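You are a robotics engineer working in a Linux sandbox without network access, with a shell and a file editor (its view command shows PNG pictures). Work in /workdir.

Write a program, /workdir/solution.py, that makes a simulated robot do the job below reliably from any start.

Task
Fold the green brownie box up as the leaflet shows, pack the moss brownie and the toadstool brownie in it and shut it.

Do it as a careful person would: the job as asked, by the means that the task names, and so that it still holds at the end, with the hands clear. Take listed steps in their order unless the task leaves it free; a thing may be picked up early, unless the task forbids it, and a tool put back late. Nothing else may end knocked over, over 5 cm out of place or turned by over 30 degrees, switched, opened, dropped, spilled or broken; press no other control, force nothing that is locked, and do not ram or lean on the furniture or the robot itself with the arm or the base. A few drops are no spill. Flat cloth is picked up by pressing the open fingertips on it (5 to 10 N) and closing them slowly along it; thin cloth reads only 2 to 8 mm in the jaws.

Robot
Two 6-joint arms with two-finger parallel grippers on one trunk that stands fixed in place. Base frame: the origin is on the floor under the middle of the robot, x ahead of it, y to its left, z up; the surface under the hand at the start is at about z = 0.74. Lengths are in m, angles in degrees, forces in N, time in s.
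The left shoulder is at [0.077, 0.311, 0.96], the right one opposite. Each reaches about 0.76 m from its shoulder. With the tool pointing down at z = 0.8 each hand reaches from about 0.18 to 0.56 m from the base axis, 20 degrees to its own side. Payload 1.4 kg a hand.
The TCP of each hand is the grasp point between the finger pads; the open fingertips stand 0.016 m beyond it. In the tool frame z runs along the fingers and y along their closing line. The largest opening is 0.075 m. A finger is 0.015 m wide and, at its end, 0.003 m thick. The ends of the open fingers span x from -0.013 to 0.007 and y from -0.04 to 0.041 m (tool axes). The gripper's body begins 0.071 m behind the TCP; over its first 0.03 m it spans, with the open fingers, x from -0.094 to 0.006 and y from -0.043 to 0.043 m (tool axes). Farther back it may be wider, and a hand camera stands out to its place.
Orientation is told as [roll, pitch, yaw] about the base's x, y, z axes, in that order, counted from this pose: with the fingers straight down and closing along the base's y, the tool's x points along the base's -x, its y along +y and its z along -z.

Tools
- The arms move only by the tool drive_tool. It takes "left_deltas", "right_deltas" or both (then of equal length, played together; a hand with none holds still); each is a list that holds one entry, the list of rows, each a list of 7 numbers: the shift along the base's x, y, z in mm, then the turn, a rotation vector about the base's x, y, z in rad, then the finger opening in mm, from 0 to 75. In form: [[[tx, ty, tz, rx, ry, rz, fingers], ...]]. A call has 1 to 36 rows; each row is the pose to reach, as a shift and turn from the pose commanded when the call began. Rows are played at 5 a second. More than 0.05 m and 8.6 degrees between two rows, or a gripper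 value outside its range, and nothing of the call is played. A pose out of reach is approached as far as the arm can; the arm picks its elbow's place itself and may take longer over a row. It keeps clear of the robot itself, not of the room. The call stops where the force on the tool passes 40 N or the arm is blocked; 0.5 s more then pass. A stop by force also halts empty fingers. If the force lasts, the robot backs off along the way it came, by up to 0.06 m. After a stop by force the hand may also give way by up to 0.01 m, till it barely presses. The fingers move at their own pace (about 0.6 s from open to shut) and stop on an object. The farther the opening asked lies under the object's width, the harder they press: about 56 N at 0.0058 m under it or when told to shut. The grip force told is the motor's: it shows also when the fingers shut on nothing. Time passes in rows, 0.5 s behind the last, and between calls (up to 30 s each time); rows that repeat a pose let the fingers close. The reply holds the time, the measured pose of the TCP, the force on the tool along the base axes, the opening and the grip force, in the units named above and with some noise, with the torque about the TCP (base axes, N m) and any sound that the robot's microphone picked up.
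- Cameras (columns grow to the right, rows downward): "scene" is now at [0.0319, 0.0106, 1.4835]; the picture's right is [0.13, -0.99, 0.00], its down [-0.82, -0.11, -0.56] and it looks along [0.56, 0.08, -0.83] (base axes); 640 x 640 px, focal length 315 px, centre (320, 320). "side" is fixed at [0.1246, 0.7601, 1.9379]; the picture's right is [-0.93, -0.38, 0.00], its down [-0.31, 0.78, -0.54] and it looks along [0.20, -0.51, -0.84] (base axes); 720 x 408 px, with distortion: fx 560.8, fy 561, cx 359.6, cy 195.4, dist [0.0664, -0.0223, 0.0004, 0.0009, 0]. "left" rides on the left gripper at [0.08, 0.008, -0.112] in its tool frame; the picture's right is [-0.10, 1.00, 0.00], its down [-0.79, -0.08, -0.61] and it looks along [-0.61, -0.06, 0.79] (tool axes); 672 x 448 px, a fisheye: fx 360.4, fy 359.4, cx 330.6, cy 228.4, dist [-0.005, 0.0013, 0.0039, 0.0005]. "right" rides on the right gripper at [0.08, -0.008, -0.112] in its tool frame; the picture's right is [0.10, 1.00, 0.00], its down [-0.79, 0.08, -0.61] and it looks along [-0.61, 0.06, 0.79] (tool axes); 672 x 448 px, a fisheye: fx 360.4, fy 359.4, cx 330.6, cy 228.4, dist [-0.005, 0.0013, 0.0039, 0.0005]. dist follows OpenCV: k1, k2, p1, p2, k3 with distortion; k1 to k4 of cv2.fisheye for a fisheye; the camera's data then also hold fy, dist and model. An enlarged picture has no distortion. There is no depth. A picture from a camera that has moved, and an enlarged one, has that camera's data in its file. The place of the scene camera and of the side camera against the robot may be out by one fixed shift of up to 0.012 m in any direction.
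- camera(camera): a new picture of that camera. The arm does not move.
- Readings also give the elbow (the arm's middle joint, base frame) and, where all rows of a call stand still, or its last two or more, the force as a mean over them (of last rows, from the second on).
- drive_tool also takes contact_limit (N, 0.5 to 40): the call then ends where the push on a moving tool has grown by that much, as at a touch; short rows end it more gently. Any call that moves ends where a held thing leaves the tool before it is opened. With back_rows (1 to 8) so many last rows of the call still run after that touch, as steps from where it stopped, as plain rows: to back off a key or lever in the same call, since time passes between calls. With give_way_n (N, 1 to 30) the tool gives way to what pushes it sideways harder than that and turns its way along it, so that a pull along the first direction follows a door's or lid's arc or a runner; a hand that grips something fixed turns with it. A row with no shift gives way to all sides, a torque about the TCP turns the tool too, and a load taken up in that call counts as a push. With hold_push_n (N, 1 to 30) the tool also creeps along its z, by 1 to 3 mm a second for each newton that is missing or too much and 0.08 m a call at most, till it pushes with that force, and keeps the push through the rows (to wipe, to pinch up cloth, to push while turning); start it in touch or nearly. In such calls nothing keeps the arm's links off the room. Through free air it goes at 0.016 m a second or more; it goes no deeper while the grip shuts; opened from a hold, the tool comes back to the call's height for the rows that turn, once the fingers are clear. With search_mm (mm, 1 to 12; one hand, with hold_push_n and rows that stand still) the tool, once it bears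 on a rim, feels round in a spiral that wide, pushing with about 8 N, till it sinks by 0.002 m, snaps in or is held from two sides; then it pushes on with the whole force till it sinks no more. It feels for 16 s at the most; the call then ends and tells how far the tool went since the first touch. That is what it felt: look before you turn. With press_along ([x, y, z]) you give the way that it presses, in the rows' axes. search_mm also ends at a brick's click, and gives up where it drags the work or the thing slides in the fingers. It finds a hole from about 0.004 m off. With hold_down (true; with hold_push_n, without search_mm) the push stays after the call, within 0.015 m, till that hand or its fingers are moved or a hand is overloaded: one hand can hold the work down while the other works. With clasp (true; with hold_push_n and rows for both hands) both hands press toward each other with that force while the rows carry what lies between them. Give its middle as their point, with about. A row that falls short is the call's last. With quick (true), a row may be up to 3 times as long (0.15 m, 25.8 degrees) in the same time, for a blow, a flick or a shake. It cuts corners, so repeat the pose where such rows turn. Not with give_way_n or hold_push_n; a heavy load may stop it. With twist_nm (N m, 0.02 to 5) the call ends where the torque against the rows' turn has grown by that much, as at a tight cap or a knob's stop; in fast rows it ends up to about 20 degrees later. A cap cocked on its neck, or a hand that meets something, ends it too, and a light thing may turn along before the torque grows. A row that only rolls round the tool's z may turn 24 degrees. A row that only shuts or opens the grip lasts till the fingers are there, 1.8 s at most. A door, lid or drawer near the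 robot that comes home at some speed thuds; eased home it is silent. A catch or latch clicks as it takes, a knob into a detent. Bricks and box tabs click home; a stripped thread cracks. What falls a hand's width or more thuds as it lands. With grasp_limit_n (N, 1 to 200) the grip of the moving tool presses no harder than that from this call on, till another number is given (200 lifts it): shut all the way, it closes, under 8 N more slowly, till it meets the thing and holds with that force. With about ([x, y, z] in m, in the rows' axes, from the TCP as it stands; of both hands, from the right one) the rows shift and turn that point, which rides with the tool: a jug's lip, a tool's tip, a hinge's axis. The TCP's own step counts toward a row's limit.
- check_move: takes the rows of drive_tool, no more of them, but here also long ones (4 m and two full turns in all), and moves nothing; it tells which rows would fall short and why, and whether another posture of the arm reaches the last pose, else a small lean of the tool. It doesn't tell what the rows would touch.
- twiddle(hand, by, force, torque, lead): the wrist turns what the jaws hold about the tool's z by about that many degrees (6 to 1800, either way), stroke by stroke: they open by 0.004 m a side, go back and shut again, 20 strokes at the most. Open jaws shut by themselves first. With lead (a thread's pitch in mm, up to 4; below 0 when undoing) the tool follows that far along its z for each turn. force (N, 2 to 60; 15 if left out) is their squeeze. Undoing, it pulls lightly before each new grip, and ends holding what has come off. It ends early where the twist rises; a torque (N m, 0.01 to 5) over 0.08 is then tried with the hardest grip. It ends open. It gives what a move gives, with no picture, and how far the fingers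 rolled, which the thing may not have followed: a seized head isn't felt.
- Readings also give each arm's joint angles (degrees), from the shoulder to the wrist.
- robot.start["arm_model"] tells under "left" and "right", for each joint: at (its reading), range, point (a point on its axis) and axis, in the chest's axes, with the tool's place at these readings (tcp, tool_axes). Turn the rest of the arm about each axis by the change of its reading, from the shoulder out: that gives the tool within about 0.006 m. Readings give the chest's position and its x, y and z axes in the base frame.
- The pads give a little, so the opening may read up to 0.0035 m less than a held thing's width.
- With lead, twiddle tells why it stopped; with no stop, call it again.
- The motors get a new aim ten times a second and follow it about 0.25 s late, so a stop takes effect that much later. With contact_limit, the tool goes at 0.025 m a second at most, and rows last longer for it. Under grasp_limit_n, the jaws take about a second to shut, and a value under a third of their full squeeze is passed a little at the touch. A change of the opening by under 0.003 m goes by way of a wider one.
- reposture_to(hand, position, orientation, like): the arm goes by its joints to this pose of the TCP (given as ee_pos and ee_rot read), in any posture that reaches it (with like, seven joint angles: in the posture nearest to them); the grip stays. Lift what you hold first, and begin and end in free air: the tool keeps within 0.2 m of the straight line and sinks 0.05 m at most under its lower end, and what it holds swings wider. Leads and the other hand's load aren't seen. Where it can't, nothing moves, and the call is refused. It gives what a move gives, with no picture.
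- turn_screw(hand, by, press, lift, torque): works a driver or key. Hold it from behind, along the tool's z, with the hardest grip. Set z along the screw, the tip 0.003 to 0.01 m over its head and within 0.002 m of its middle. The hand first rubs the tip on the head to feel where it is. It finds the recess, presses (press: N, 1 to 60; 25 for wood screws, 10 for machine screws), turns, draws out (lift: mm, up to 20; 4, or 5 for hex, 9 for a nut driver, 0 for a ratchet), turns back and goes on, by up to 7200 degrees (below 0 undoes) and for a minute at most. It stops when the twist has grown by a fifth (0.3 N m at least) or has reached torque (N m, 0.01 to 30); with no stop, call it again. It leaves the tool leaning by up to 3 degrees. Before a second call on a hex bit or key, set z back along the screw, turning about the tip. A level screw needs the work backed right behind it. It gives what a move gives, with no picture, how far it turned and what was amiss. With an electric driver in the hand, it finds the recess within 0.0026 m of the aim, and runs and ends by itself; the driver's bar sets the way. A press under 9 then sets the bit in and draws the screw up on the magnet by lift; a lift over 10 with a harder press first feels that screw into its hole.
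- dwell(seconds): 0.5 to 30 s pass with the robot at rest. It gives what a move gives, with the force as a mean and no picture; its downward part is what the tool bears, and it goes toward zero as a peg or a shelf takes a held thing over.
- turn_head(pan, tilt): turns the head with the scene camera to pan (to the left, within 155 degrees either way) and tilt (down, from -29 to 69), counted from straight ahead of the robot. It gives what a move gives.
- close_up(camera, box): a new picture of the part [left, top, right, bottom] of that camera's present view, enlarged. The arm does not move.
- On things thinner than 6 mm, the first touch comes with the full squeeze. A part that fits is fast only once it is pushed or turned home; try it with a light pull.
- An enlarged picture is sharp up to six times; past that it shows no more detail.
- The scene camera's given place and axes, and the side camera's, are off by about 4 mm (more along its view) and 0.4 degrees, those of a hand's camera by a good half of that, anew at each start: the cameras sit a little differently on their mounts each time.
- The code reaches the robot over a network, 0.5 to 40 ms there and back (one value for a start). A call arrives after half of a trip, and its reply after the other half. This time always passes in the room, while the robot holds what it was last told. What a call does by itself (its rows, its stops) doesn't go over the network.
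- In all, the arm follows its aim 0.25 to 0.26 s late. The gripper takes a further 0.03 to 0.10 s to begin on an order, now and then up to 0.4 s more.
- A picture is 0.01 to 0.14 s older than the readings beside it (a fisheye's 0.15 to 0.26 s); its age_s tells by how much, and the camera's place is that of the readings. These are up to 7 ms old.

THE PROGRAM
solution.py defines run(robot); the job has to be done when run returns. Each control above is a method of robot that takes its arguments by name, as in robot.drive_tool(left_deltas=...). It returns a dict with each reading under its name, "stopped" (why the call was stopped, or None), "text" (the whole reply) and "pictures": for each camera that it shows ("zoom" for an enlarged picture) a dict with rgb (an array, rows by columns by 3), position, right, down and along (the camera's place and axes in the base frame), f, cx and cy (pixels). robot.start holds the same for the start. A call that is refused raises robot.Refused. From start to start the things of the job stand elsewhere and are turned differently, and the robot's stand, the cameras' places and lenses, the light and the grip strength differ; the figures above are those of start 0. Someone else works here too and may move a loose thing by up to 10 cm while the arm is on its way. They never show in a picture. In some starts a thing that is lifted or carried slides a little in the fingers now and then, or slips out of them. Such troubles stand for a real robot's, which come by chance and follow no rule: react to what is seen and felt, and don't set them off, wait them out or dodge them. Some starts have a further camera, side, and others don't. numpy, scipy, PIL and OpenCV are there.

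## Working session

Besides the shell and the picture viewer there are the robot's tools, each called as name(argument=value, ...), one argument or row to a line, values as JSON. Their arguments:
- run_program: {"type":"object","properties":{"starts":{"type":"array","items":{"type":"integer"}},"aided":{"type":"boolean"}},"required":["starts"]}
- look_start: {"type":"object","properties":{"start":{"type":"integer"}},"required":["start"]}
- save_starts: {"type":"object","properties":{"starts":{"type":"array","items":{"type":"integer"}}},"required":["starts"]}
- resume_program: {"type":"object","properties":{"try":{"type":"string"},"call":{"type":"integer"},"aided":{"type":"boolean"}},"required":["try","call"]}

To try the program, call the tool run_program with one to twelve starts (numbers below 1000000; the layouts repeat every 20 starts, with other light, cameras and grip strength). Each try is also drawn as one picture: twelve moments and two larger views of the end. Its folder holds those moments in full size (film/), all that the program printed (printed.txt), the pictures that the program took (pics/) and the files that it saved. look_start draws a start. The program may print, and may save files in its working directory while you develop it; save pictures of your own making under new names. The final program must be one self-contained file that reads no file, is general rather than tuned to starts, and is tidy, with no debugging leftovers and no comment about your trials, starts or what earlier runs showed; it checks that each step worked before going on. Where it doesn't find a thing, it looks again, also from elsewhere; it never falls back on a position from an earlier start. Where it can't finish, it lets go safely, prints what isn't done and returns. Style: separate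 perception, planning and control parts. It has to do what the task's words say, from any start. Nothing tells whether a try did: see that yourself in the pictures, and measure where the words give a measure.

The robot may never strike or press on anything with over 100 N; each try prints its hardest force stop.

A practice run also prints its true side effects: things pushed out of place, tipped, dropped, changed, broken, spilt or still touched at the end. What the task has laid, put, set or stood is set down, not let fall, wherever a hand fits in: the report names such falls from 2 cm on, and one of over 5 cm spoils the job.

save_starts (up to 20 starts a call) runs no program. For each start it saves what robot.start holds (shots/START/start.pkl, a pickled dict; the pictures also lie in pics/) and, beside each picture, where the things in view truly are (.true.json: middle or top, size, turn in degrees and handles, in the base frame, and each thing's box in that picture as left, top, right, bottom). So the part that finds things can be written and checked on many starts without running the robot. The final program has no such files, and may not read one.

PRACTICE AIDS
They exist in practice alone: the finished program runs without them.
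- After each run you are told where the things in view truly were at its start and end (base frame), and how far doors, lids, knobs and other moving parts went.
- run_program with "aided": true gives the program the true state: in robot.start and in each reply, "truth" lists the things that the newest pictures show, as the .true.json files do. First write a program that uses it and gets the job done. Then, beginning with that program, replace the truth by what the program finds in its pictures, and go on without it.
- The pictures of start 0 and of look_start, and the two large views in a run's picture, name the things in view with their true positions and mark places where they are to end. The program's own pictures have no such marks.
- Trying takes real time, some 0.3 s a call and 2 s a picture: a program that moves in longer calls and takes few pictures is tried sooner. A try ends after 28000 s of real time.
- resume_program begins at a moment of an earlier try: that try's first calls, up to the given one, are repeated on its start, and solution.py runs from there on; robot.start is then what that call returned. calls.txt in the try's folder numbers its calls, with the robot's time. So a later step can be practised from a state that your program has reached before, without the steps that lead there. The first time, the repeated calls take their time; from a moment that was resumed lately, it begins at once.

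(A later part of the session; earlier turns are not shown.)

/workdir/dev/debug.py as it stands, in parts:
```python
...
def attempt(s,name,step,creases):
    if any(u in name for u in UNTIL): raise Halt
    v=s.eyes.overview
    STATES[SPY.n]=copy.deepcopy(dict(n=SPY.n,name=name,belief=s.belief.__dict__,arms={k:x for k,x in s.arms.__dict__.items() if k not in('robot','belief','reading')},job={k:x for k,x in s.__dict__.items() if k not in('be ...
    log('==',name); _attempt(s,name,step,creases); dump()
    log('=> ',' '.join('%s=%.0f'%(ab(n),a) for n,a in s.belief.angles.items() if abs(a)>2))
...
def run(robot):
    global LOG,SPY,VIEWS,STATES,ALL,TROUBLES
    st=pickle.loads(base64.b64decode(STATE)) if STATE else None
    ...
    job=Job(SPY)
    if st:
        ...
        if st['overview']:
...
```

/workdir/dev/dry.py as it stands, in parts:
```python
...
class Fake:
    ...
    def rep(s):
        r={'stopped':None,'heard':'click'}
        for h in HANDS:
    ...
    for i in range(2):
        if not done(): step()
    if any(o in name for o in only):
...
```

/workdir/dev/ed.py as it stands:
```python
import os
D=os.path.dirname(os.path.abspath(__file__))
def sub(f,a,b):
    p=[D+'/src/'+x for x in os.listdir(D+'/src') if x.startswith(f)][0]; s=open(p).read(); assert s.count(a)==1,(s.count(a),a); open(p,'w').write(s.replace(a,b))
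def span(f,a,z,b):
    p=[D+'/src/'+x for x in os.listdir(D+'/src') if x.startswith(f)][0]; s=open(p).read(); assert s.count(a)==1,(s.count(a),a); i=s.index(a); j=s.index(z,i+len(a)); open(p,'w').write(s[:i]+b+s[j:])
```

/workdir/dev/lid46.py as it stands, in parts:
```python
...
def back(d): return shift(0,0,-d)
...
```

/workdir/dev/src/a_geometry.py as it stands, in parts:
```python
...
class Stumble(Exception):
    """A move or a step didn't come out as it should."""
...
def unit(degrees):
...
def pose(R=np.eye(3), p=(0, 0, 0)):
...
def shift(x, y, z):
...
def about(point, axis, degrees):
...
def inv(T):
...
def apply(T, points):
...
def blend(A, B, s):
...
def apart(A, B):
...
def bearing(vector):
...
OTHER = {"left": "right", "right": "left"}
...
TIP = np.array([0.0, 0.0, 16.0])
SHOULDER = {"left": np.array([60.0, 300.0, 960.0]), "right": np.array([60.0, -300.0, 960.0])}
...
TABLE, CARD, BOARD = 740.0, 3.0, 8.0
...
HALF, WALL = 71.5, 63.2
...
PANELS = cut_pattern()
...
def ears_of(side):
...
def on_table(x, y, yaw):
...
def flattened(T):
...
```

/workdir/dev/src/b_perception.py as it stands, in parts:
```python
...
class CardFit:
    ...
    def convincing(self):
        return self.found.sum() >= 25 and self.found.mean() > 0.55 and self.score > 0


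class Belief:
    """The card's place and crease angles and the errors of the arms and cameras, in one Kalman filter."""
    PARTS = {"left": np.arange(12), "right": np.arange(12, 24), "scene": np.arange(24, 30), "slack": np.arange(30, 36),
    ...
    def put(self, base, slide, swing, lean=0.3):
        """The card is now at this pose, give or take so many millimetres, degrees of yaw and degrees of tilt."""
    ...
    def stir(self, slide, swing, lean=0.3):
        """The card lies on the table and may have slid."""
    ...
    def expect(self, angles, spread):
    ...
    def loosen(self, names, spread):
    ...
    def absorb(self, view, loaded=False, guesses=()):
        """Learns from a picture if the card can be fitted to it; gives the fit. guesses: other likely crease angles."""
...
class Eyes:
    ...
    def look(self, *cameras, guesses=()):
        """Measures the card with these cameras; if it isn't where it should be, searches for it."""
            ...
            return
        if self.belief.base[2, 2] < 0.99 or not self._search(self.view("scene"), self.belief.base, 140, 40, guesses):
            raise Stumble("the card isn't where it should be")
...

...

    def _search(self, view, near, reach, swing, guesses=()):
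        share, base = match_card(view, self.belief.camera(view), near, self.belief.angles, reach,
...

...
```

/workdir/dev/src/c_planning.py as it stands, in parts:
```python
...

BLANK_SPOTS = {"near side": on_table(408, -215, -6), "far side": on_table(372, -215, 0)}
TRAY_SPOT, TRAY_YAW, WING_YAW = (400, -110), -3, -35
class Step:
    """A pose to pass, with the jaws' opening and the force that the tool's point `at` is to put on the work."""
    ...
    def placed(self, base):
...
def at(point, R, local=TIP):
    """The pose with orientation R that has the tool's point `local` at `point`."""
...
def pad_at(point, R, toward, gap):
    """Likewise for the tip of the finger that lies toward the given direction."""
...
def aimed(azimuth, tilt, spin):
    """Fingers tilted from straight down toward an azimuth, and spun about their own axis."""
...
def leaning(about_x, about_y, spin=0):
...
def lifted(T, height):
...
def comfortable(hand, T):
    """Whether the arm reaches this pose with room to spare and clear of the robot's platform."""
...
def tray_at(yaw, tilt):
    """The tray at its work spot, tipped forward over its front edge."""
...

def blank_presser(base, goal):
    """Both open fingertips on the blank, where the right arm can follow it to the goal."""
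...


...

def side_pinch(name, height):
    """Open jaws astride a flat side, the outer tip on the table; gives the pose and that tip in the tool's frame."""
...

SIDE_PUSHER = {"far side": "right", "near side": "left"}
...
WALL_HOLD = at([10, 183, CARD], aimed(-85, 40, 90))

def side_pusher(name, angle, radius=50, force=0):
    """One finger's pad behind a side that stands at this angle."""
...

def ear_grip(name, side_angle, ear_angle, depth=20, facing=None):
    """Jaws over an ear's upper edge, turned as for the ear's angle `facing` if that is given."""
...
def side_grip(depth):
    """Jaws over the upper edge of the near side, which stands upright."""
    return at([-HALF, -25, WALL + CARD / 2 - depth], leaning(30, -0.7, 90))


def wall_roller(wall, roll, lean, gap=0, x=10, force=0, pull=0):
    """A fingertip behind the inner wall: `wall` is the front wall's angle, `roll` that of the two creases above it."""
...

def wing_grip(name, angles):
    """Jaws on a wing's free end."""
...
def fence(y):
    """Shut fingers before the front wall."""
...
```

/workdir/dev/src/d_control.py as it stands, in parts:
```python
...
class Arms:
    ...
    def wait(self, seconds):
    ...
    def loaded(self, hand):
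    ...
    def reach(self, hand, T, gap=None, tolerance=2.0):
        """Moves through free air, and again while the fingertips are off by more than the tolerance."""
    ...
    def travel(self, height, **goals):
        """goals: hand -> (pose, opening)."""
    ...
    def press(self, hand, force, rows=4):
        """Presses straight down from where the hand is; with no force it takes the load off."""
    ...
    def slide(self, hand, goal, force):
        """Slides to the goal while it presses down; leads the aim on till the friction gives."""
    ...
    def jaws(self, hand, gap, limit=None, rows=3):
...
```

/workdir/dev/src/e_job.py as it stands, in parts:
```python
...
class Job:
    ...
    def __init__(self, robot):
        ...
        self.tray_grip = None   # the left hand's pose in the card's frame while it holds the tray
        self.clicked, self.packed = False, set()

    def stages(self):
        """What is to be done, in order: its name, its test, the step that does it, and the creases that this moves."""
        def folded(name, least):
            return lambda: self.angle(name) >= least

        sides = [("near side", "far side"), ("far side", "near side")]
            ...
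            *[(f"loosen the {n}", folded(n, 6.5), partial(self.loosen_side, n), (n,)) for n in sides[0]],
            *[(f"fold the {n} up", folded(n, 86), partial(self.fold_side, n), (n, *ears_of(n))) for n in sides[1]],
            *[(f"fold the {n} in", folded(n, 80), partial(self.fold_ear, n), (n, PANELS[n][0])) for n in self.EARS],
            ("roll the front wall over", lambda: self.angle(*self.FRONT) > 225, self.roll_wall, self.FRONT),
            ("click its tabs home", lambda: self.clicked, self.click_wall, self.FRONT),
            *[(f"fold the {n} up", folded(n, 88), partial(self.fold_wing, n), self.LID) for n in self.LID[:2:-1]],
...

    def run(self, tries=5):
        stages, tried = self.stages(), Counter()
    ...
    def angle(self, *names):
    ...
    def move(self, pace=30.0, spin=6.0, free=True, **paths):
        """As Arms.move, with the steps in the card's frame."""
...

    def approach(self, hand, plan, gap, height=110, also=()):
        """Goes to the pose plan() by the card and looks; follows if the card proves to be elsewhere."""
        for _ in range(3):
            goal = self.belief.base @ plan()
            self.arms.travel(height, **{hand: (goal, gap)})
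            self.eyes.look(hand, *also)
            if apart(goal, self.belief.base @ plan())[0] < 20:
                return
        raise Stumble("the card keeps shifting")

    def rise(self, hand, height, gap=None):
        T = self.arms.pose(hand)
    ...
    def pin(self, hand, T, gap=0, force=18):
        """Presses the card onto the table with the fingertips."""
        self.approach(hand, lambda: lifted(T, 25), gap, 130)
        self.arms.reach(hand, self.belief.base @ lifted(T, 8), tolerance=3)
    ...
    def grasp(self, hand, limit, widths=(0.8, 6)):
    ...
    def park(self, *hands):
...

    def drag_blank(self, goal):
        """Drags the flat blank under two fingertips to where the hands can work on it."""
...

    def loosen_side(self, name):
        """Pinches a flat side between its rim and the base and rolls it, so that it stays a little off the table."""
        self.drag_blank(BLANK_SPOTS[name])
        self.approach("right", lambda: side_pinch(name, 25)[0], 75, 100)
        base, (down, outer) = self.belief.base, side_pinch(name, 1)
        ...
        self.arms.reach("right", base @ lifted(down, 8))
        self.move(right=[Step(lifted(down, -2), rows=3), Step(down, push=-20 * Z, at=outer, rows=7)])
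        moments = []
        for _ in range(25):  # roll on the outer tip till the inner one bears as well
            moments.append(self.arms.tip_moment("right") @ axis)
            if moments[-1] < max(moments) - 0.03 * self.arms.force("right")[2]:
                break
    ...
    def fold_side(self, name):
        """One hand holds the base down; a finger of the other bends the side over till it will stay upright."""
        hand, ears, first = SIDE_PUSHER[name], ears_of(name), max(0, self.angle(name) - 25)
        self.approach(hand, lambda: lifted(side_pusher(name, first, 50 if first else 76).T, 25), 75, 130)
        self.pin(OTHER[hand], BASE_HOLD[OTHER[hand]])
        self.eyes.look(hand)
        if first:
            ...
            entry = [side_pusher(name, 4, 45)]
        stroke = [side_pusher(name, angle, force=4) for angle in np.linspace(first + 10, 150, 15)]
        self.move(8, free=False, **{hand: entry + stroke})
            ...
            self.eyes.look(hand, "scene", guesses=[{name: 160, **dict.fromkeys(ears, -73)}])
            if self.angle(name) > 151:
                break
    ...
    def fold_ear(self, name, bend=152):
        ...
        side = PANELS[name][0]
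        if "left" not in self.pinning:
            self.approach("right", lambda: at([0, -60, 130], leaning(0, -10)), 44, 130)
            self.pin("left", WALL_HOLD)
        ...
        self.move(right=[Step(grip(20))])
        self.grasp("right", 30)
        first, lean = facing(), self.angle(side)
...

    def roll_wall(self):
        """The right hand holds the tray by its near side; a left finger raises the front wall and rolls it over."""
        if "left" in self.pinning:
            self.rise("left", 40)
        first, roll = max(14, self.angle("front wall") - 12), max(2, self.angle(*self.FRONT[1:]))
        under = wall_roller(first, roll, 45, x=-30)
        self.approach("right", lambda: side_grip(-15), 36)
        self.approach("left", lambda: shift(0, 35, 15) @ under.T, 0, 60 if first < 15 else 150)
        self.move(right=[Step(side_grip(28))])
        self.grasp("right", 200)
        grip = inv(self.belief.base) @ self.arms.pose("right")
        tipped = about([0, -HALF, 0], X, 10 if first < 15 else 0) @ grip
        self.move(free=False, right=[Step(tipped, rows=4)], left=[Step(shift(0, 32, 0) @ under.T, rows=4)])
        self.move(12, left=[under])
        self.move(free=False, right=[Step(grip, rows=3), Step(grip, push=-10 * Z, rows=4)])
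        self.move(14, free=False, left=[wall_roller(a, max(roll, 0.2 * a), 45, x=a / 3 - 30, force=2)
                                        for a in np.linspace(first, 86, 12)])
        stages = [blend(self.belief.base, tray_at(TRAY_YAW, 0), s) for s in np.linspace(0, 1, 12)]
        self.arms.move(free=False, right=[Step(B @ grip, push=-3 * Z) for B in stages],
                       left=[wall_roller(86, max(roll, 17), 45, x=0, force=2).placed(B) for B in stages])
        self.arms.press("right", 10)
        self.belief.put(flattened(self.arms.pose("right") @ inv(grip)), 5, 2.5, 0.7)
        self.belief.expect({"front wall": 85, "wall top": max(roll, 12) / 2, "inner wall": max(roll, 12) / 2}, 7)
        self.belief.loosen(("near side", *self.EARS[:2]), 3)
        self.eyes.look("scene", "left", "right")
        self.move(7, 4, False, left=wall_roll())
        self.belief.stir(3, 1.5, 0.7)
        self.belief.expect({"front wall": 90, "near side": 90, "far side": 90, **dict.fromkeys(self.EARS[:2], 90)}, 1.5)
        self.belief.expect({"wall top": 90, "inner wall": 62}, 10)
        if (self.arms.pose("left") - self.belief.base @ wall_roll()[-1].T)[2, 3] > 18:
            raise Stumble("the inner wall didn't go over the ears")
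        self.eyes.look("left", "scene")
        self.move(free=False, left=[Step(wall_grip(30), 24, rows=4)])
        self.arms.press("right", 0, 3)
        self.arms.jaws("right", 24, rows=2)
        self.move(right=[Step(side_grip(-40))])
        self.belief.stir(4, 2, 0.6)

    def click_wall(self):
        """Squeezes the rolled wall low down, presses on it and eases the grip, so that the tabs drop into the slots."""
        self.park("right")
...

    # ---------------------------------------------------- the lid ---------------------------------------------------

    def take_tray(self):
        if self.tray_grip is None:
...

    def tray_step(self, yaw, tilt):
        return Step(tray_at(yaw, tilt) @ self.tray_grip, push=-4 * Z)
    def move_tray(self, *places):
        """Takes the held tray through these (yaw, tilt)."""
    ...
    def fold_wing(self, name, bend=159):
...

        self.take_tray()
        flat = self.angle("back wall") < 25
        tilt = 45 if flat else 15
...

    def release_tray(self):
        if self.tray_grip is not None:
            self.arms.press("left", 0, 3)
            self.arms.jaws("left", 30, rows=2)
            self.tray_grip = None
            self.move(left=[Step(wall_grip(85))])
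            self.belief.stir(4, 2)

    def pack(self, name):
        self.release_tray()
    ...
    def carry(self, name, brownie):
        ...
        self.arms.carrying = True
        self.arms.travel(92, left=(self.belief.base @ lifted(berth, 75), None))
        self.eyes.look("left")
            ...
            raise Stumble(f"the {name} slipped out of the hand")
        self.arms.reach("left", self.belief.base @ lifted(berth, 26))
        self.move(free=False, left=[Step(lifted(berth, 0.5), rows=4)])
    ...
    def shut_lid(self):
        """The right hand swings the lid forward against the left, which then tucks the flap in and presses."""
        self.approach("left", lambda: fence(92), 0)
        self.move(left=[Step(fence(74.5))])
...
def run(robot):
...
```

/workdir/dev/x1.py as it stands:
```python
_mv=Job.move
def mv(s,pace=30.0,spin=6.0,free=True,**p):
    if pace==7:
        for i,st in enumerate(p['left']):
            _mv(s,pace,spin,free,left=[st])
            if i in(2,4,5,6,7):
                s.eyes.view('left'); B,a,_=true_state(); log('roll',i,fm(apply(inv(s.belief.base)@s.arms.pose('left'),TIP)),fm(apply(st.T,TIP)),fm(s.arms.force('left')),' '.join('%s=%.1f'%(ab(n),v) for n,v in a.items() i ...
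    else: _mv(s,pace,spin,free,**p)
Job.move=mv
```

View /workdir/tmp/m.png

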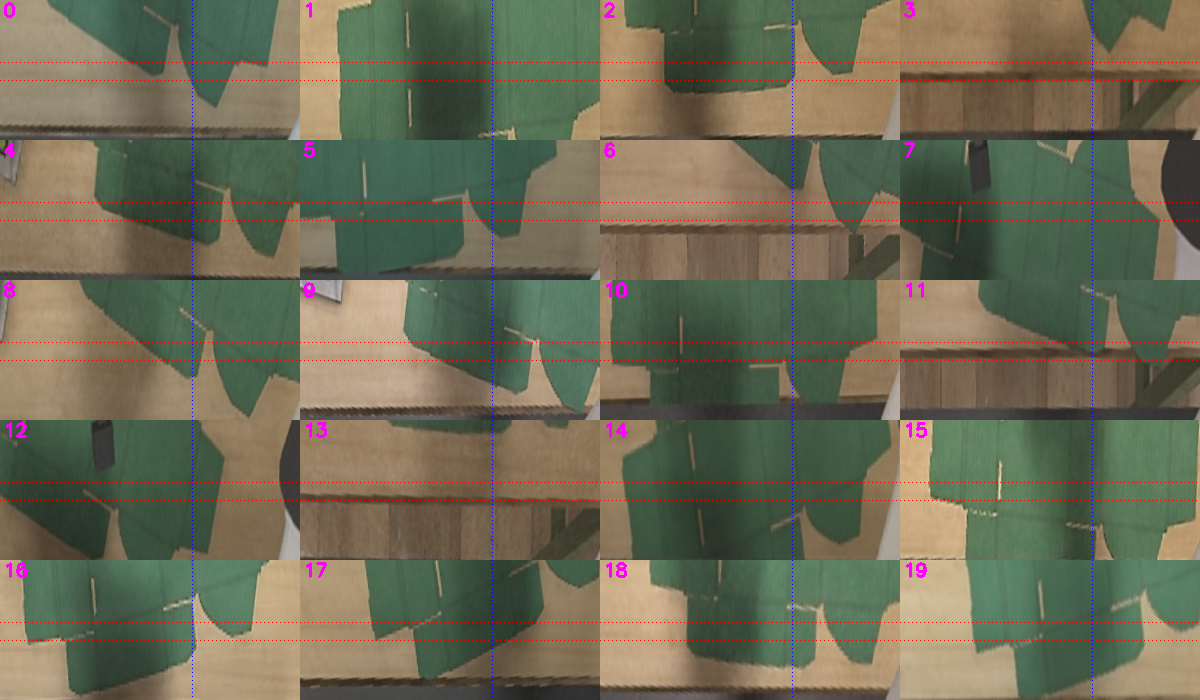

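```bash
cd /workdir/dev; cp -r src old/src_050; cat > p1.py <<'E'
from ed import *
# ---- planning
sub('c','''BLANK_SPOTS = {"near side": on_table(408, -215, -6), "far side": on_table(372, -215, 0)}''',
 '''BLANK_SPOTS = {"near side": on_table(414, -215, -6), "far side": on_table(372, -215, -3)}''')
span('c','def blank_presser(','def side_pinch(','''def handiest(hand, options, bases):
    """The first of these poses that the arm reaches best wherever the card lies on its way."""
    return max(options, key=lambda T: sum(comfortable(hand, lifted(B @ T, z)) for B in bases for z in (0, 40)))


def blank_presser(base, goal, flat):
    """The open fingertips astride a crease near its end, where the table resists a turn least."""
    points = [(-55, -HALF), (55, -HALF)] * flat + [(-55, -135), (55, -200)]
    return handiest("right", [at([*point, CARD], aimed(0, tilt, 0)) for tilt in (0, 10, 20, 30) for point in points],
                    (base, goal))


def drag_stages(base, goal, grip):
    """Poses of the dragging hand. Card turns under it only while it slides, and lags; so the hand turns further than
    the card has to, and a short drag goes out and back."""
    start, end = base @ grip, goal @ grip
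    swing = bearing((inv(base) @ goal)[:3, 0])
    end = about(apply(end, TIP), Z, 0.4 * swing) @ end
    if abs(swing) < 3 or apart(start, end)[0] > 5 * abs(swing):
        return [end]
    midway = blend(start, end, 0.5)
    return [shift(*-min(50, 20 + 2 * abs(swing)) * unit(bearing(goal[:3, 3] - SHOULDER["left"]) + 90), 0) @ midway, end]


''')
span('c','def side_pusher(','def ear_grip(','''def side_pusher(name, angle, radius=50, force=0, facing=None):
    """One finger's pad behind a side that stands at this angle; it pushes square to the angle `facing`, if given."""
    outward, (c, s) = PANELS[name][1][0], unit(angle)
    if name == "far side":
        R, y = leaning(20, 10, 90), -25
    else:
        R, y = leaning(-35, np.interp(angle, [20, 110], [-12, -30]), -90), 28
    gap = np.interp(angle, [30, 90], [75, 28])
    T = pad_at([outward * (HALF + radius * c), y, radius * s + 2.5], R, outward * X, gap)
    c, s = unit(facing or angle)
    return Step(T, gap, force * np.array([-outward * s, 0, c]))


''')
sub('c','leaning(30, -0.7, 90))','leaning(30, 0.4, 90))')
span('c','def wall_roller(','def wing_grip(','''def wall_raiser(wall, roll, x, force=0):
    """Shut fingertips behind the inner wall: `wall` is the front wall's angle, `roll` that of the creases above it."""
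    heading = wall + roll
    crease = np.array([HALF, CARD / 2]) + WALL * unit(wall) + 6.6 * unit(wall + roll / 2)
    point = crease + 61 * unit(heading) - 18 * unit(max(heading, 58)) + 4 * unit(heading - 90)
    return Step(at([x, *point], leaning(-45, -25)), 0, [0, *force * unit(heading + 90)])


def wall_roller(roll, force):
    """One fingertip on the inner wall; the other comes down behind the front wall and keeps it from falling back."""
    rolls = [45, 62, 78, 92, 120, 150]
    lean, room = np.interp(roll, rolls, [45, 46, 38, 30, 16, 6]), np.interp(roll, rolls, [8, 6, -1, -2, -1, 0])
    crease = np.array([HALF, WALL + CARD / 2]) + 6.6 * unit(90 + min(0.8 * roll, 87))
    point = crease + 38 * unit(90 + roll) + CARD / 2 * unit(roll)
    gap = (HALF + CARD / 2 + room - point[0]) / unit(lean)[0]
    return Step(pad_at([10, *point], leaning(-lean, -25), -Y, gap), gap, [0, -3, -force])


def wall_grip(height, y=68.3, x=-10, tilt=18):
    """Jaws astride the rolled front wall."""
    return at([x, y, height], leaning(0, -tilt))


def wall_presser(height):
    """Shut fingertips across the top of the rolled wall."""
    return at([-10, 64.5, height], leaning(0, -20, -90))


''')
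# ---- perception
sub('b','''        return self.found.sum() >= 25 and self.found.mean() > 0.55 and self.score > 0
''','''        return self.found.sum() >= 25 and self.found.mean() > 0.55 and self.score > 0

    def contrary(self):
        return len(self.found) >= 80 and self.found.mean() < 0.42
''')
span('b','        if self.belief.base[2, 2] < 0.99 or','    def _search(','''        found = self.belief.base[2, 2] > 0.99 and self._search(self.view("scene"), self.belief.base, 140, 40, guesses)
        if not found or not self._absorb([view for view in views if view.camera != "scene"], guesses):
            raise Stumble("the card doesn't look as it should")

    def _absorb(self, views, guesses):
        """Whether the views bear the belief out, or at least show too little of the card to speak against it."""
        fits = [self.belief.absorb(view, view.tool is not None and self.arms.loaded(view.camera), guesses)
                for view in views]
        if any(fit.convincing() for fit in fits):
            return not any(fit.contrary() for fit in fits)
        return all(len(fit.found) < 50 for fit in fits)

''')
# ---- job
sub('e','''        def folded(name, least):
            return lambda: self.angle(name) >= least
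''','''        def folded(name, least, *later):  # once a later crease is folded there is no going back
            return lambda: self.angle(name) >= least or any(self.angle(crease) > 30 for crease in later)
''')
sub('e','''            *[(f"fold the {n} up", folded(n, 86), partial(self.fold_side, n), (n, *ears_of(n))) for n in sides[1]],
            *[(f"fold the {n} in", folded(n, 80), partial(self.fold_ear, n), (n, PANELS[n][0])) for n in self.EARS],
''','''            *[(f"fold the {n} up", folded(n, 88, *ears_of(n)), partial(self.fold_side, n), (n, *ears_of(n)))
              for n in sides[1]],
            *[(f"fold the {n} in", folded(n, 80, "front wall"), partial(self.fold_ear, n), (n, PANELS[n][0]))
              for n in self.EARS],
''')
sub('e','def run(self, tries=5)','def run(self, tries=6)')
span('e','    def approach(','    def rise(','''    def approach(self, hand, T, gap, height=110):
        """Goes to a pose by the card and looks whether the card is still there."""
        goal = self.belief.base @ T
        self.arms.travel(height, **{hand: (goal, gap)})
        self.eyes.look(hand)
        if apart(goal, self.belief.base @ T)[0] > 22:
            raise Stumble("the card has been moved")

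    def lies_at(self, spot, distance=28, angle=8):
        return np.all(np.less(apart(self.belief.base, spot), (distance, angle)))

''')
sub('e','self.approach(hand, lambda: lifted(T, 25), gap, 130)','self.approach(hand, lifted(T, 25), gap, 130)')
span('e','    def drag_blank(','    def loosen_side(','''    def drag_blank(self, spot, *tolerances):
        """Drags the blank under two fingertips to where the hands can work on it, unless it lies there."""
        for _ in range(5):
            if self.lies_at(spot, *tolerances):
                return
            if "left" in self.pinning:
                self.rise("left", 100)
            self.pin("right", blank_presser(self.belief.base, spot, self.angle(*SIDE_PUSHER) < 45), 75, 14)
            grip = inv(self.belief.base) @ self.arms.pose("right")
            for stage in drag_stages(self.belief.base, spot, grip):
                self.arms.slide("right", stage, 14)
            lag = apply(self.arms.pose("right"), TIP) - apply(spot @ grip, TIP)
            self.belief.put(flattened(shift(*lag) @ spot), 12, 5)
            self.rise("right", 50)
            self.eyes.look("scene", "right")
        raise Stumble("the blank doesn't follow")

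''')
sub('e','''        self.drag_blank(BLANK_SPOTS[name])
        self.approach("right", lambda: side_pinch(name, 25)[0], 75, 100)''','''        self.drag_blank(BLANK_SPOTS[name], 11, 4.5)
        self.approach("right", side_pinch(name, 25)[0], 75, 100)''')
sub('e','''[Step(lifted(down, -2), rows=3), Step(down, push=-20 * Z, at=outer, rows=7)]''','''[Step(down, rows=3), Step(lifted(down, -4), push=-20 * Z, at=outer, rows=7)]''')
sub('e','''max(moments) - 0.03 * self.arms.force("right")[2]:''','''max(moments) - 0.6:''')
sub('e','for _ in range(25):  # roll','for _ in range(16):  # roll')
span('e','        hand, ears, first = SIDE_PUSHER','        self.pin(OTHER[hand]','''        hand, ears, first = SIDE_PUSHER[name], ears_of(name), max(0, self.angle(name) - 25)
        self.drag_blank(BLANK_SPOTS["far side"], 20, 7)
        self.approach(hand, lifted(side_pusher(name, first, 50 if first else 76).T, 25), 75, 130)
''')
span('e','        stroke = [side_pusher(','            if self.angle(name) > 151','''        stroke = [side_pusher(name, angle, force=4) for angle in np.linspace(first + 10, 140, 14)]
        self.move(8, free=False, **{hand: entry + stroke})
        for force in (10, 15):
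            self.move(free=False, **{hand: [side_pusher(name, angle, 52, force * share, facing) for angle, share, facing
                                            in np.linspace((145, 0.6, 132), (165, 1, 147), 6)]})
            self.arms.wait(9)
            self.belief.stir(3, 1, 0.6)
            self.belief.expect({name: 152}, 10)
            self.belief.expect(dict.fromkeys(ears, -45), 30)
            self.eyes.look(hand, "scene", guesses=[{name: 160, **dict.fromkeys(ears, -74)},
                                                   {name: 140, **dict.fromkeys(ears, -10)}])
''')
span('e','        if "left" not in self.pinning:\n            self.approach("right", lambda: at(','        self.grasp("right", 30)','''        self.drag_blank(BLANK_SPOTS["far side"])
        if "left" not in self.pinning:
            self.approach("right", at([0, -60, 130], leaning(0, -10)), 44, 130)
            self.pin("left", WALL_HOLD)

        def facing():
            return max(self.angle(name), 0 if name == "far front ear" else -12)

        def grip(depth):
            return ear_grip(name, self.angle(side), self.angle(name), depth, facing())

        self.approach("right", grip(-15), 44)
        self.move(right=[Step(grip(20))])
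''')
span('e','    def roll_wall(','    # ---------------------------------------------------- the lid','''    def roll_wall(self):
        """The right hand holds the tray by its near side while the left raises the front wall and rolls it over."""
        self.raise_wall()
        self.move(7, 4, False, left=[wall_roller(roll, force) for roll, force in
                                     ((45, 3), (62, 4), (78, 5), (92, 6), (106, 6), (120, 6))])
        for force in (13, 20):  # the sides may lean in a little and have to be wedged apart
            if self.above(wall_roller(120, 0).T) > 9:
                self.move(free=False, left=[wall_roller(120, force)] * 4)
        self.move(7, 4, False, left=[wall_roller(135, 5), wall_roller(150, 4)])
        self.belief.stir(3, 1.5, 0.7)
        self.belief.expect({"front wall": 90, "near side": 90, "far side": 90, **dict.fromkeys(self.EARS[:2], 90)}, 1.5)
        self.belief.expect({"wall top": 85, "inner wall": 65}, 10)
        if self.above(wall_roller(150, 0).T) > 18:
            raise Stumble("the inner wall didn't go over the ears")
        self.eyes.look("left", "scene")
        self.move(free=False, left=[Step(wall_grip(30), 24, rows=4)])
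        self.arms.press("right", 0, 3)
        self.arms.jaws("right", 24, rows=2)
        self.move(right=[Step(side_grip(-40))])
        self.belief.stir(4, 2, 0.6)

    def above(self, T):
        """How far the left hand has stayed above this pose."""
        return (self.arms.pose("left") - self.belief.base @ T)[2, 3]

    def raise_wall(self):
        """Tips the tray back to get a finger under the inner wall, raises the wall and slides the tray to its spot."""
        first, roll = max(14, self.angle("front wall") - 12), max(2, self.angle(*self.FRONT[1:]))
        flat, under = first < 15, wall_raiser(first, roll, -30)
        if flat:
            self.drag_blank(BLANK_SPOTS["far side"])
        if "left" in self.pinning:
            self.rise("left", 40)
        self.approach("right", side_grip(-15), 36)
        self.approach("left", shift(0, 35, 15) @ under.T, 0, 60 if flat else 150)
        self.move(right=[Step(side_grip(28))])
        self.grasp("right", 200)
        grip = inv(self.belief.base) @ self.arms.pose("right")
        tipped = about([0, -HALF, 0], X, 10 * flat) @ grip
        self.move(free=False, right=[Step(tipped, rows=4)], left=[Step(shift(0, 32, 0) @ under.T, rows=4)])
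        self.move(12, left=[under])
        self.move(free=False, right=[Step(grip, rows=3), Step(grip, push=-10 * Z, rows=4)])
        self.move(14, free=False, left=[wall_raiser(a, max(roll, 0.2 * a), a / 3 - 30, 2)
                                        for a in np.linspace(first, 86, 12)])
        stages = [blend(self.belief.base, tray_at(TRAY_YAW, 0), s) for s in np.linspace(0, 1, 12)]
        self.arms.move(free=False, right=[Step(B @ grip, push=-3 * Z) for B in stages],
                       left=[wall_raiser(86, max(roll, 17), 0, 2).placed(B) for B in stages])
        self.arms.press("right", 10)
        self.belief.put(flattened(self.arms.pose("right") @ inv(grip)), 5, 2.5, 0.7)
        self.belief.expect({"front wall": 85, "wall top": max(roll, 12) / 2, "inner wall": max(roll, 12) / 2}, 7)
        self.belief.loosen(("near side", *self.EARS[:2]), 3)
        self.eyes.look("scene", "left", "right")

    def clicked(self):
        return "click" in self.arms.heard

    def click_wall(self):
        """Squeezes the rolled wall low down, presses on it and eases the grip, so that the tabs drop into the slots;
        if they haven't clicked home by then, presses on the wall's top."""
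        self.park("right")
        if apart(self.arms.pose("left"), self.belief.base @ wall_grip(30))[0] > 25:
            self.approach("left", wall_grip(80, 62), 56)
        else:
            self.eyes.look("left", "scene")
        self.move(free=False, left=[Step(wall_grip(30, 66), 44, rows=3), Step(wall_grip(12, 66), rows=4),
                                    Step(wall_grip(12), 34, rows=3)])
        self.grasp("left", 200, (3, 16))
        self.move(free=False, left=[Step(wall_grip(12), rows=4)])
        self.arms.press("left", 12)
        for limit in (20, 8):
            self.arms.jaws("left", 0, limit, rows=4)
        if not self.clicked():
            self.arms.press("left", 20)
        self.arms.press("left", 0, 3)
        self.arms.move(free=False, left=[Step(self.arms.pose("left"), 30, rows=4)])
        self.move(left=[Step(wall_grip(78), 36)])
        self.belief.stir(5, 2)
        self.belief.expect({"wall top": 80, "inner wall": 98}, 10)
        self.eyes.look("left", "scene")
        if not self.clicked():
            self.pin("left", wall_presser(66), 0, 22)
            self.rise("left", 25)

''')
sub('e','("click its tabs home", lambda: self.clicked, self.click_wall','("click its tabs home", self.clicked, self.click_wall')
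sub('e','self.clicked, self.packed = False, set()','self.packed = set()')
span('e','    def take_tray(','    def tray_step(','''    def take_tray(self, grip=wall_grip(22)):
        if apart(self.arms.pose("left"), lifted(self.belief.base @ grip, 56))[0] > 20:
            self.approach("left", lifted(grip, 56), 36)
        self.move(left=[Step(lifted(grip, 56), 36), Step(grip)])
        self.grasp("left", 25, (5, 14))
        self.belief.stir(3, 1.5)
        self.eyes.look("left")
        self.tray_grip = inv(self.belief.base) @ self.arms.pose("left")

    def release_tray(self):
        if self.tray_grip is not None:
            self.arms.press("left", 0, 3)
            self.arms.jaws("left", 30, rows=2)
            self.tray_grip = None
            self.rise("left", 62)
            self.belief.stir(4, 2)

    def restore_tray(self):
        """Slides the tray back to its spot if it has been moved."""
        spot = tray_at(TRAY_YAW, 0)
        if not self.lies_at(spot):
            grips = [wall_grip(26, x=x, tilt=tilt) for x, tilt in ((-10, 18), (-30, 30), (-40, 42), (20, 12), (40, 0))]
            self.take_tray(handiest("left", grips, (self.belief.base, self.belief.base, spot)))
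            self.move_tray((TRAY_YAW, 0))
            self.release_tray()
            self.eyes.look("left", "scene")

    def hold_tray(self):
        if self.tray_grip is None:
            self.restore_tray()
            self.take_tray()

''')
sub('e','''        self.take_tray()
        flat = self.angle("back wall") < 25''','''        self.hold_tray()
        flat = self.angle("back wall") < 25''')
sub('e','''        self.take_tray()
        self.move_tray((bearing''','''        self.hold_tray()
        self.move_tray((bearing''')
span('e','''    def release_tray(self):
        if self.tray_grip is not None:
            self.arms.press("left", 0, 3)
            self.arms.jaws("left", 30, rows=2)
            self.tray_grip = None
            self.move(''','    def pack(','')
span('e','        self.arms.travel(92, left=(self.belief.base @ lifted(berth, 75)','        self.arms.reach("left", self.belief.base @ lifted(berth, 26))','''        for _ in range(3):
            over = self.belief.base @ lifted(berth, 75)
            self.arms.travel(92, left=(over, None))
            self.eyes.look("left")
            if self.arms.gap("left") < 30:
                raise Stumble(f"the {name} slipped out of the hand")
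            if apart(over, self.belief.base @ lifted(berth, 75))[0] < 8:
                break
''')
sub('e','''        self.approach("left", lambda: fence(92), 0)''','''        self.restore_tray()
        self.approach("left", fence(92), 0)''')
E
python3 p1.py; grep -n "lambda:" src/e_job.py; grep -n "def box_gaps" -A22 off.py | head -40
```

```text
21:            return lambda: self.angle(name) >= least or any(self.angle(crease) > 30 for crease in later)
25:            ("find the blank", lambda: self.belief.base is not None, self.survey, ()),
31:            ("roll the front wall over", lambda: self.angle(*self.FRONT) > 225, self.roll_wall, self.FRONT),
36:            ("shut the lid", lambda: self.angle("back wall", "lid") > 173, self.shut_lid, self.LID[:3])]
412:        self.take_lid_part(lambda: wing_grip(name, self.belief.angles), 50)
439:        self.take_lid_part(lambda: flap_grip(self.belief.angles), 60)
45:def box_gaps(T,gap,B,ang,skip=25,lim=12):
46-    P=hand_cloud(T,gap); P=P[apply(inv(T),P)[:,2]<16-skip]; ps=panel_poses(B,ang)
47-    o={n:panel_gap(P[::2],ps[n],n) for n in PANELS}; o['table']=P[:,2].min()-TABLE
48-    return {k:round(v) for k,v in o.items() if v<lim}
49-def draw(B,ang,hands,views=((200,35),(180,89),(270,10)),size=420,span=520,centre=None):
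50-    polys=[]; ps=panel_poses(B,ang); c=B[:3,3]+[0,0,50] if centre is None else np.array(centre)
51-    for n in PANELS: polys.append((apply(ps[n],[(x,y,1.5) for x,y in PANELS[n][3]]),(60,170,90),n))
52-    for h,(T,g) in hands.items():
53-        for V in hand_parts(T,g)+[np.array(cyl(a,b,r)) for a,b,r in arm_caps(h,T)[1:]]:
54-            for s in ConvexHull(V).simplices: polys.append((V[s],(200,120,120) if h=='left' else (120,120,210),None))
55-    out=[]
56-    for az,el in views:
57-        w=np.array([np.cos(np.radians(az))*np.cos(np.radians(el)),np.sin(np.radians(az))*np.cos(np.radians(el)),np.sin(np.radians(el))])
58-        r=np.cross(UP,w); r/=np.linalg.norm(r); u=np.cross(w,r)
59-        I=np.full((size,size,3),245,np.uint8); Z=np.full((size,size),-1e9); yy,xx=np.mgrid[:size,:size]
60-        for V,col,n in polys:
61-            q=np.c_[(V-c)@r*size/span+size/2,size/2-(V-c)@u*size/span,(V-c)@w]
62-            N=np.cross(q[1]-q[0],q[2]-q[0]); N/=np.linalg.norm(N)+1e-9
63-            if abs(N[2])<1e-3: continue
64-            m=np.zeros((size,size),np.uint8); cv2.fillPoly(m,[np.int32(q[:,:2].round())],1)
65-            if n: cv2.polylines(m,[np.int32(q[:,:2].round())],True,2)
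66-            k=m>0; z=np.clip(q[0,2]-(N[0]*(xx[k]-q[0,0])+N[1]*(yy[k]-q[0,1]))/N[2],q[:,2].min(),q[:,2].max()); f=z>Z[k]
67-            iy,ix=yy[k][f],xx[k][f]; Z[iy,ix]=z[f]; I[iy,ix]=np.outer(np.where(m[iy,ix]==2,.4,.55+.45*abs(N[2])),col)
```

```bash
cd /workdir/dev; cat > p2.py <<'E'
from ed import *
span('c','    midway = blend(start, end, 0.5)\n','def side_pinch(','''    detour = max((spot[0, 3] - goal[0, 3] for spot in BLANK_SPOTS.values()), key=abs)
    return [shift(detour, 0, 0) @ blend(start, end, 0.5), end]


''')
sub('e','''        self.restore_tray()
        self.approach("left", fence(92), 0)''','''        self.release_tray()
        self.restore_tray()
        self.approach("left", fence(92), 0)''')
E
python3 p2.py
sed -i "s/r={'stopped':None,'heard':'click'}/r={'stopped':None}/; s/^        if not done(): step()/        if not done(): step(); job.arms.heard+='click'*('click' in name)/" dry.py
sed -i 's/    if any(u in name for u in UNTIL): raise Halt/    if any(u in name for u in UNTIL) or SPY.t-T0>CAP: raise Halt/; s/    global LOG,SPY,VIEWS,STATES,ALL,TROUBLES/    global LOG,SPY,VIEWS,STATES,ALL,TROUBLES,T0\n    T0=robot.start.get("clock",0)/' debug.py
sed -i "s/'UNTIL=%r; MAXT=%s; STATE=%r\\\\n'%(\[u for u in o.get('until','').split(',') if u\],o.get('maxt',3),st)/'UNTIL=%r; MAXT=%s; CAP=%s; STATE=%r\\\\n'%([u for u in o.get('until','').split(',') if u],o.get('maxt',3),o.get('cap',1000),st)/" mk.py; grep -n CAP mk.py | cut -c1-80
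sed -i 's/if i in(2,4,5,6,7):/if i in(1,3,5):/' x1.py
(python3 dry.py 3 > /tmp/d3.txt 2>&1 &) ; python3 dry.py 1 > /tmp/d1.txt 2>&1; sleep 5; cat /tmp/d1.txt /tmp/d3.txt
```

```text
9:    s+=open(D+'/debug.py').read()+'UNTIL=%r; MAXT=%s; CAP=%s; STATE=%r\n'%([u 
find the blank               t   3 done=True joint 11@129 hands 290@129 body 63@129 card 99@129 table 99@129
Traceback (most recent call last):
  File "/workdir/dev/dry.py", line 38, in <module>
    if not done(): step(); job.arms.heard+='click'*('click' in name)
                   ~~~~^^
  File "/workdir/dev/src/e_job.py", line 160, in loosen_side
    self.drag_blank(BLANK_SPOTS[name], 11, 4.5)
    ~~~~~~~~~~~~~~~^^^^^^^^^^^^^^^^^^^^^^^^^^^^
  File "/workdir/dev/src/e_job.py", line 148, in drag_blank
    self.pin("right", blank_presser(self.belief.base, spot, self.angle(*SIDE_PUSHER) < 45), 75, 14)
                      ~~~~~~~~~~~~~^^^^^^^^^^^^^^^^^^^^^^^^^^^^^^^^^^^^^^^^^^^^^^^^^^^^^^^
  File "/workdir/dev/src/c_planning.py", line 79, in blank_presser
    points = [(-55, -HALF), (55, -HALF)] * flat + [(-55, -135), (55, -200)]
             ~~~~~~~~~~~~~~~~~~~~~~~~~~~~^~~~~~
TypeError: can't multiply sequence by non-int of type 'numpy.bool'
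find the blank               t   3 done=True joint 7@129 hands 269@129 body 64@129 card 99@129 table 99@129
Traceback (most recent call last):
  File "/workdir/dev/dry.py", line 38, in <module>
    if not done(): step(); job.arms.heard+='click'*('click' in name)
                   ~~~~^^
  File "/workdir/dev/src/e_job.py", line 160, in loosen_side
    self.drag_blank(BLANK_SPOTS[name], 11, 4.5)
    ~~~~~~~~~~~~~~~^^^^^^^^^^^^^^^^^^^^^^^^^^^^
  File "/workdir/dev/src/e_job.py", line 148, in drag_blank
    self.pin("right", blank_presser(self.belief.base, spot, self.angle(*SIDE_PUSHER) < 45), 75, 14)
                      ~~~~~~~~~~~~~^^^^^^^^^^^^^^^^^^^^^^^^^^^^^^^^^^^^^^^^^^^^^^^^^^^^^^^
  File "/workdir/dev/src/c_planning.py", line 79, in blank_presser
    points = [(-55, -HALF), (55, -HALF)] * flat + [(-55, -135), (55, -200)]
             ~~~~~~~~~~~~~~~~~~~~~~~~~~~~^~~~~~
TypeError: can't multiply sequence by non-int of type 'numpy.bool'
```

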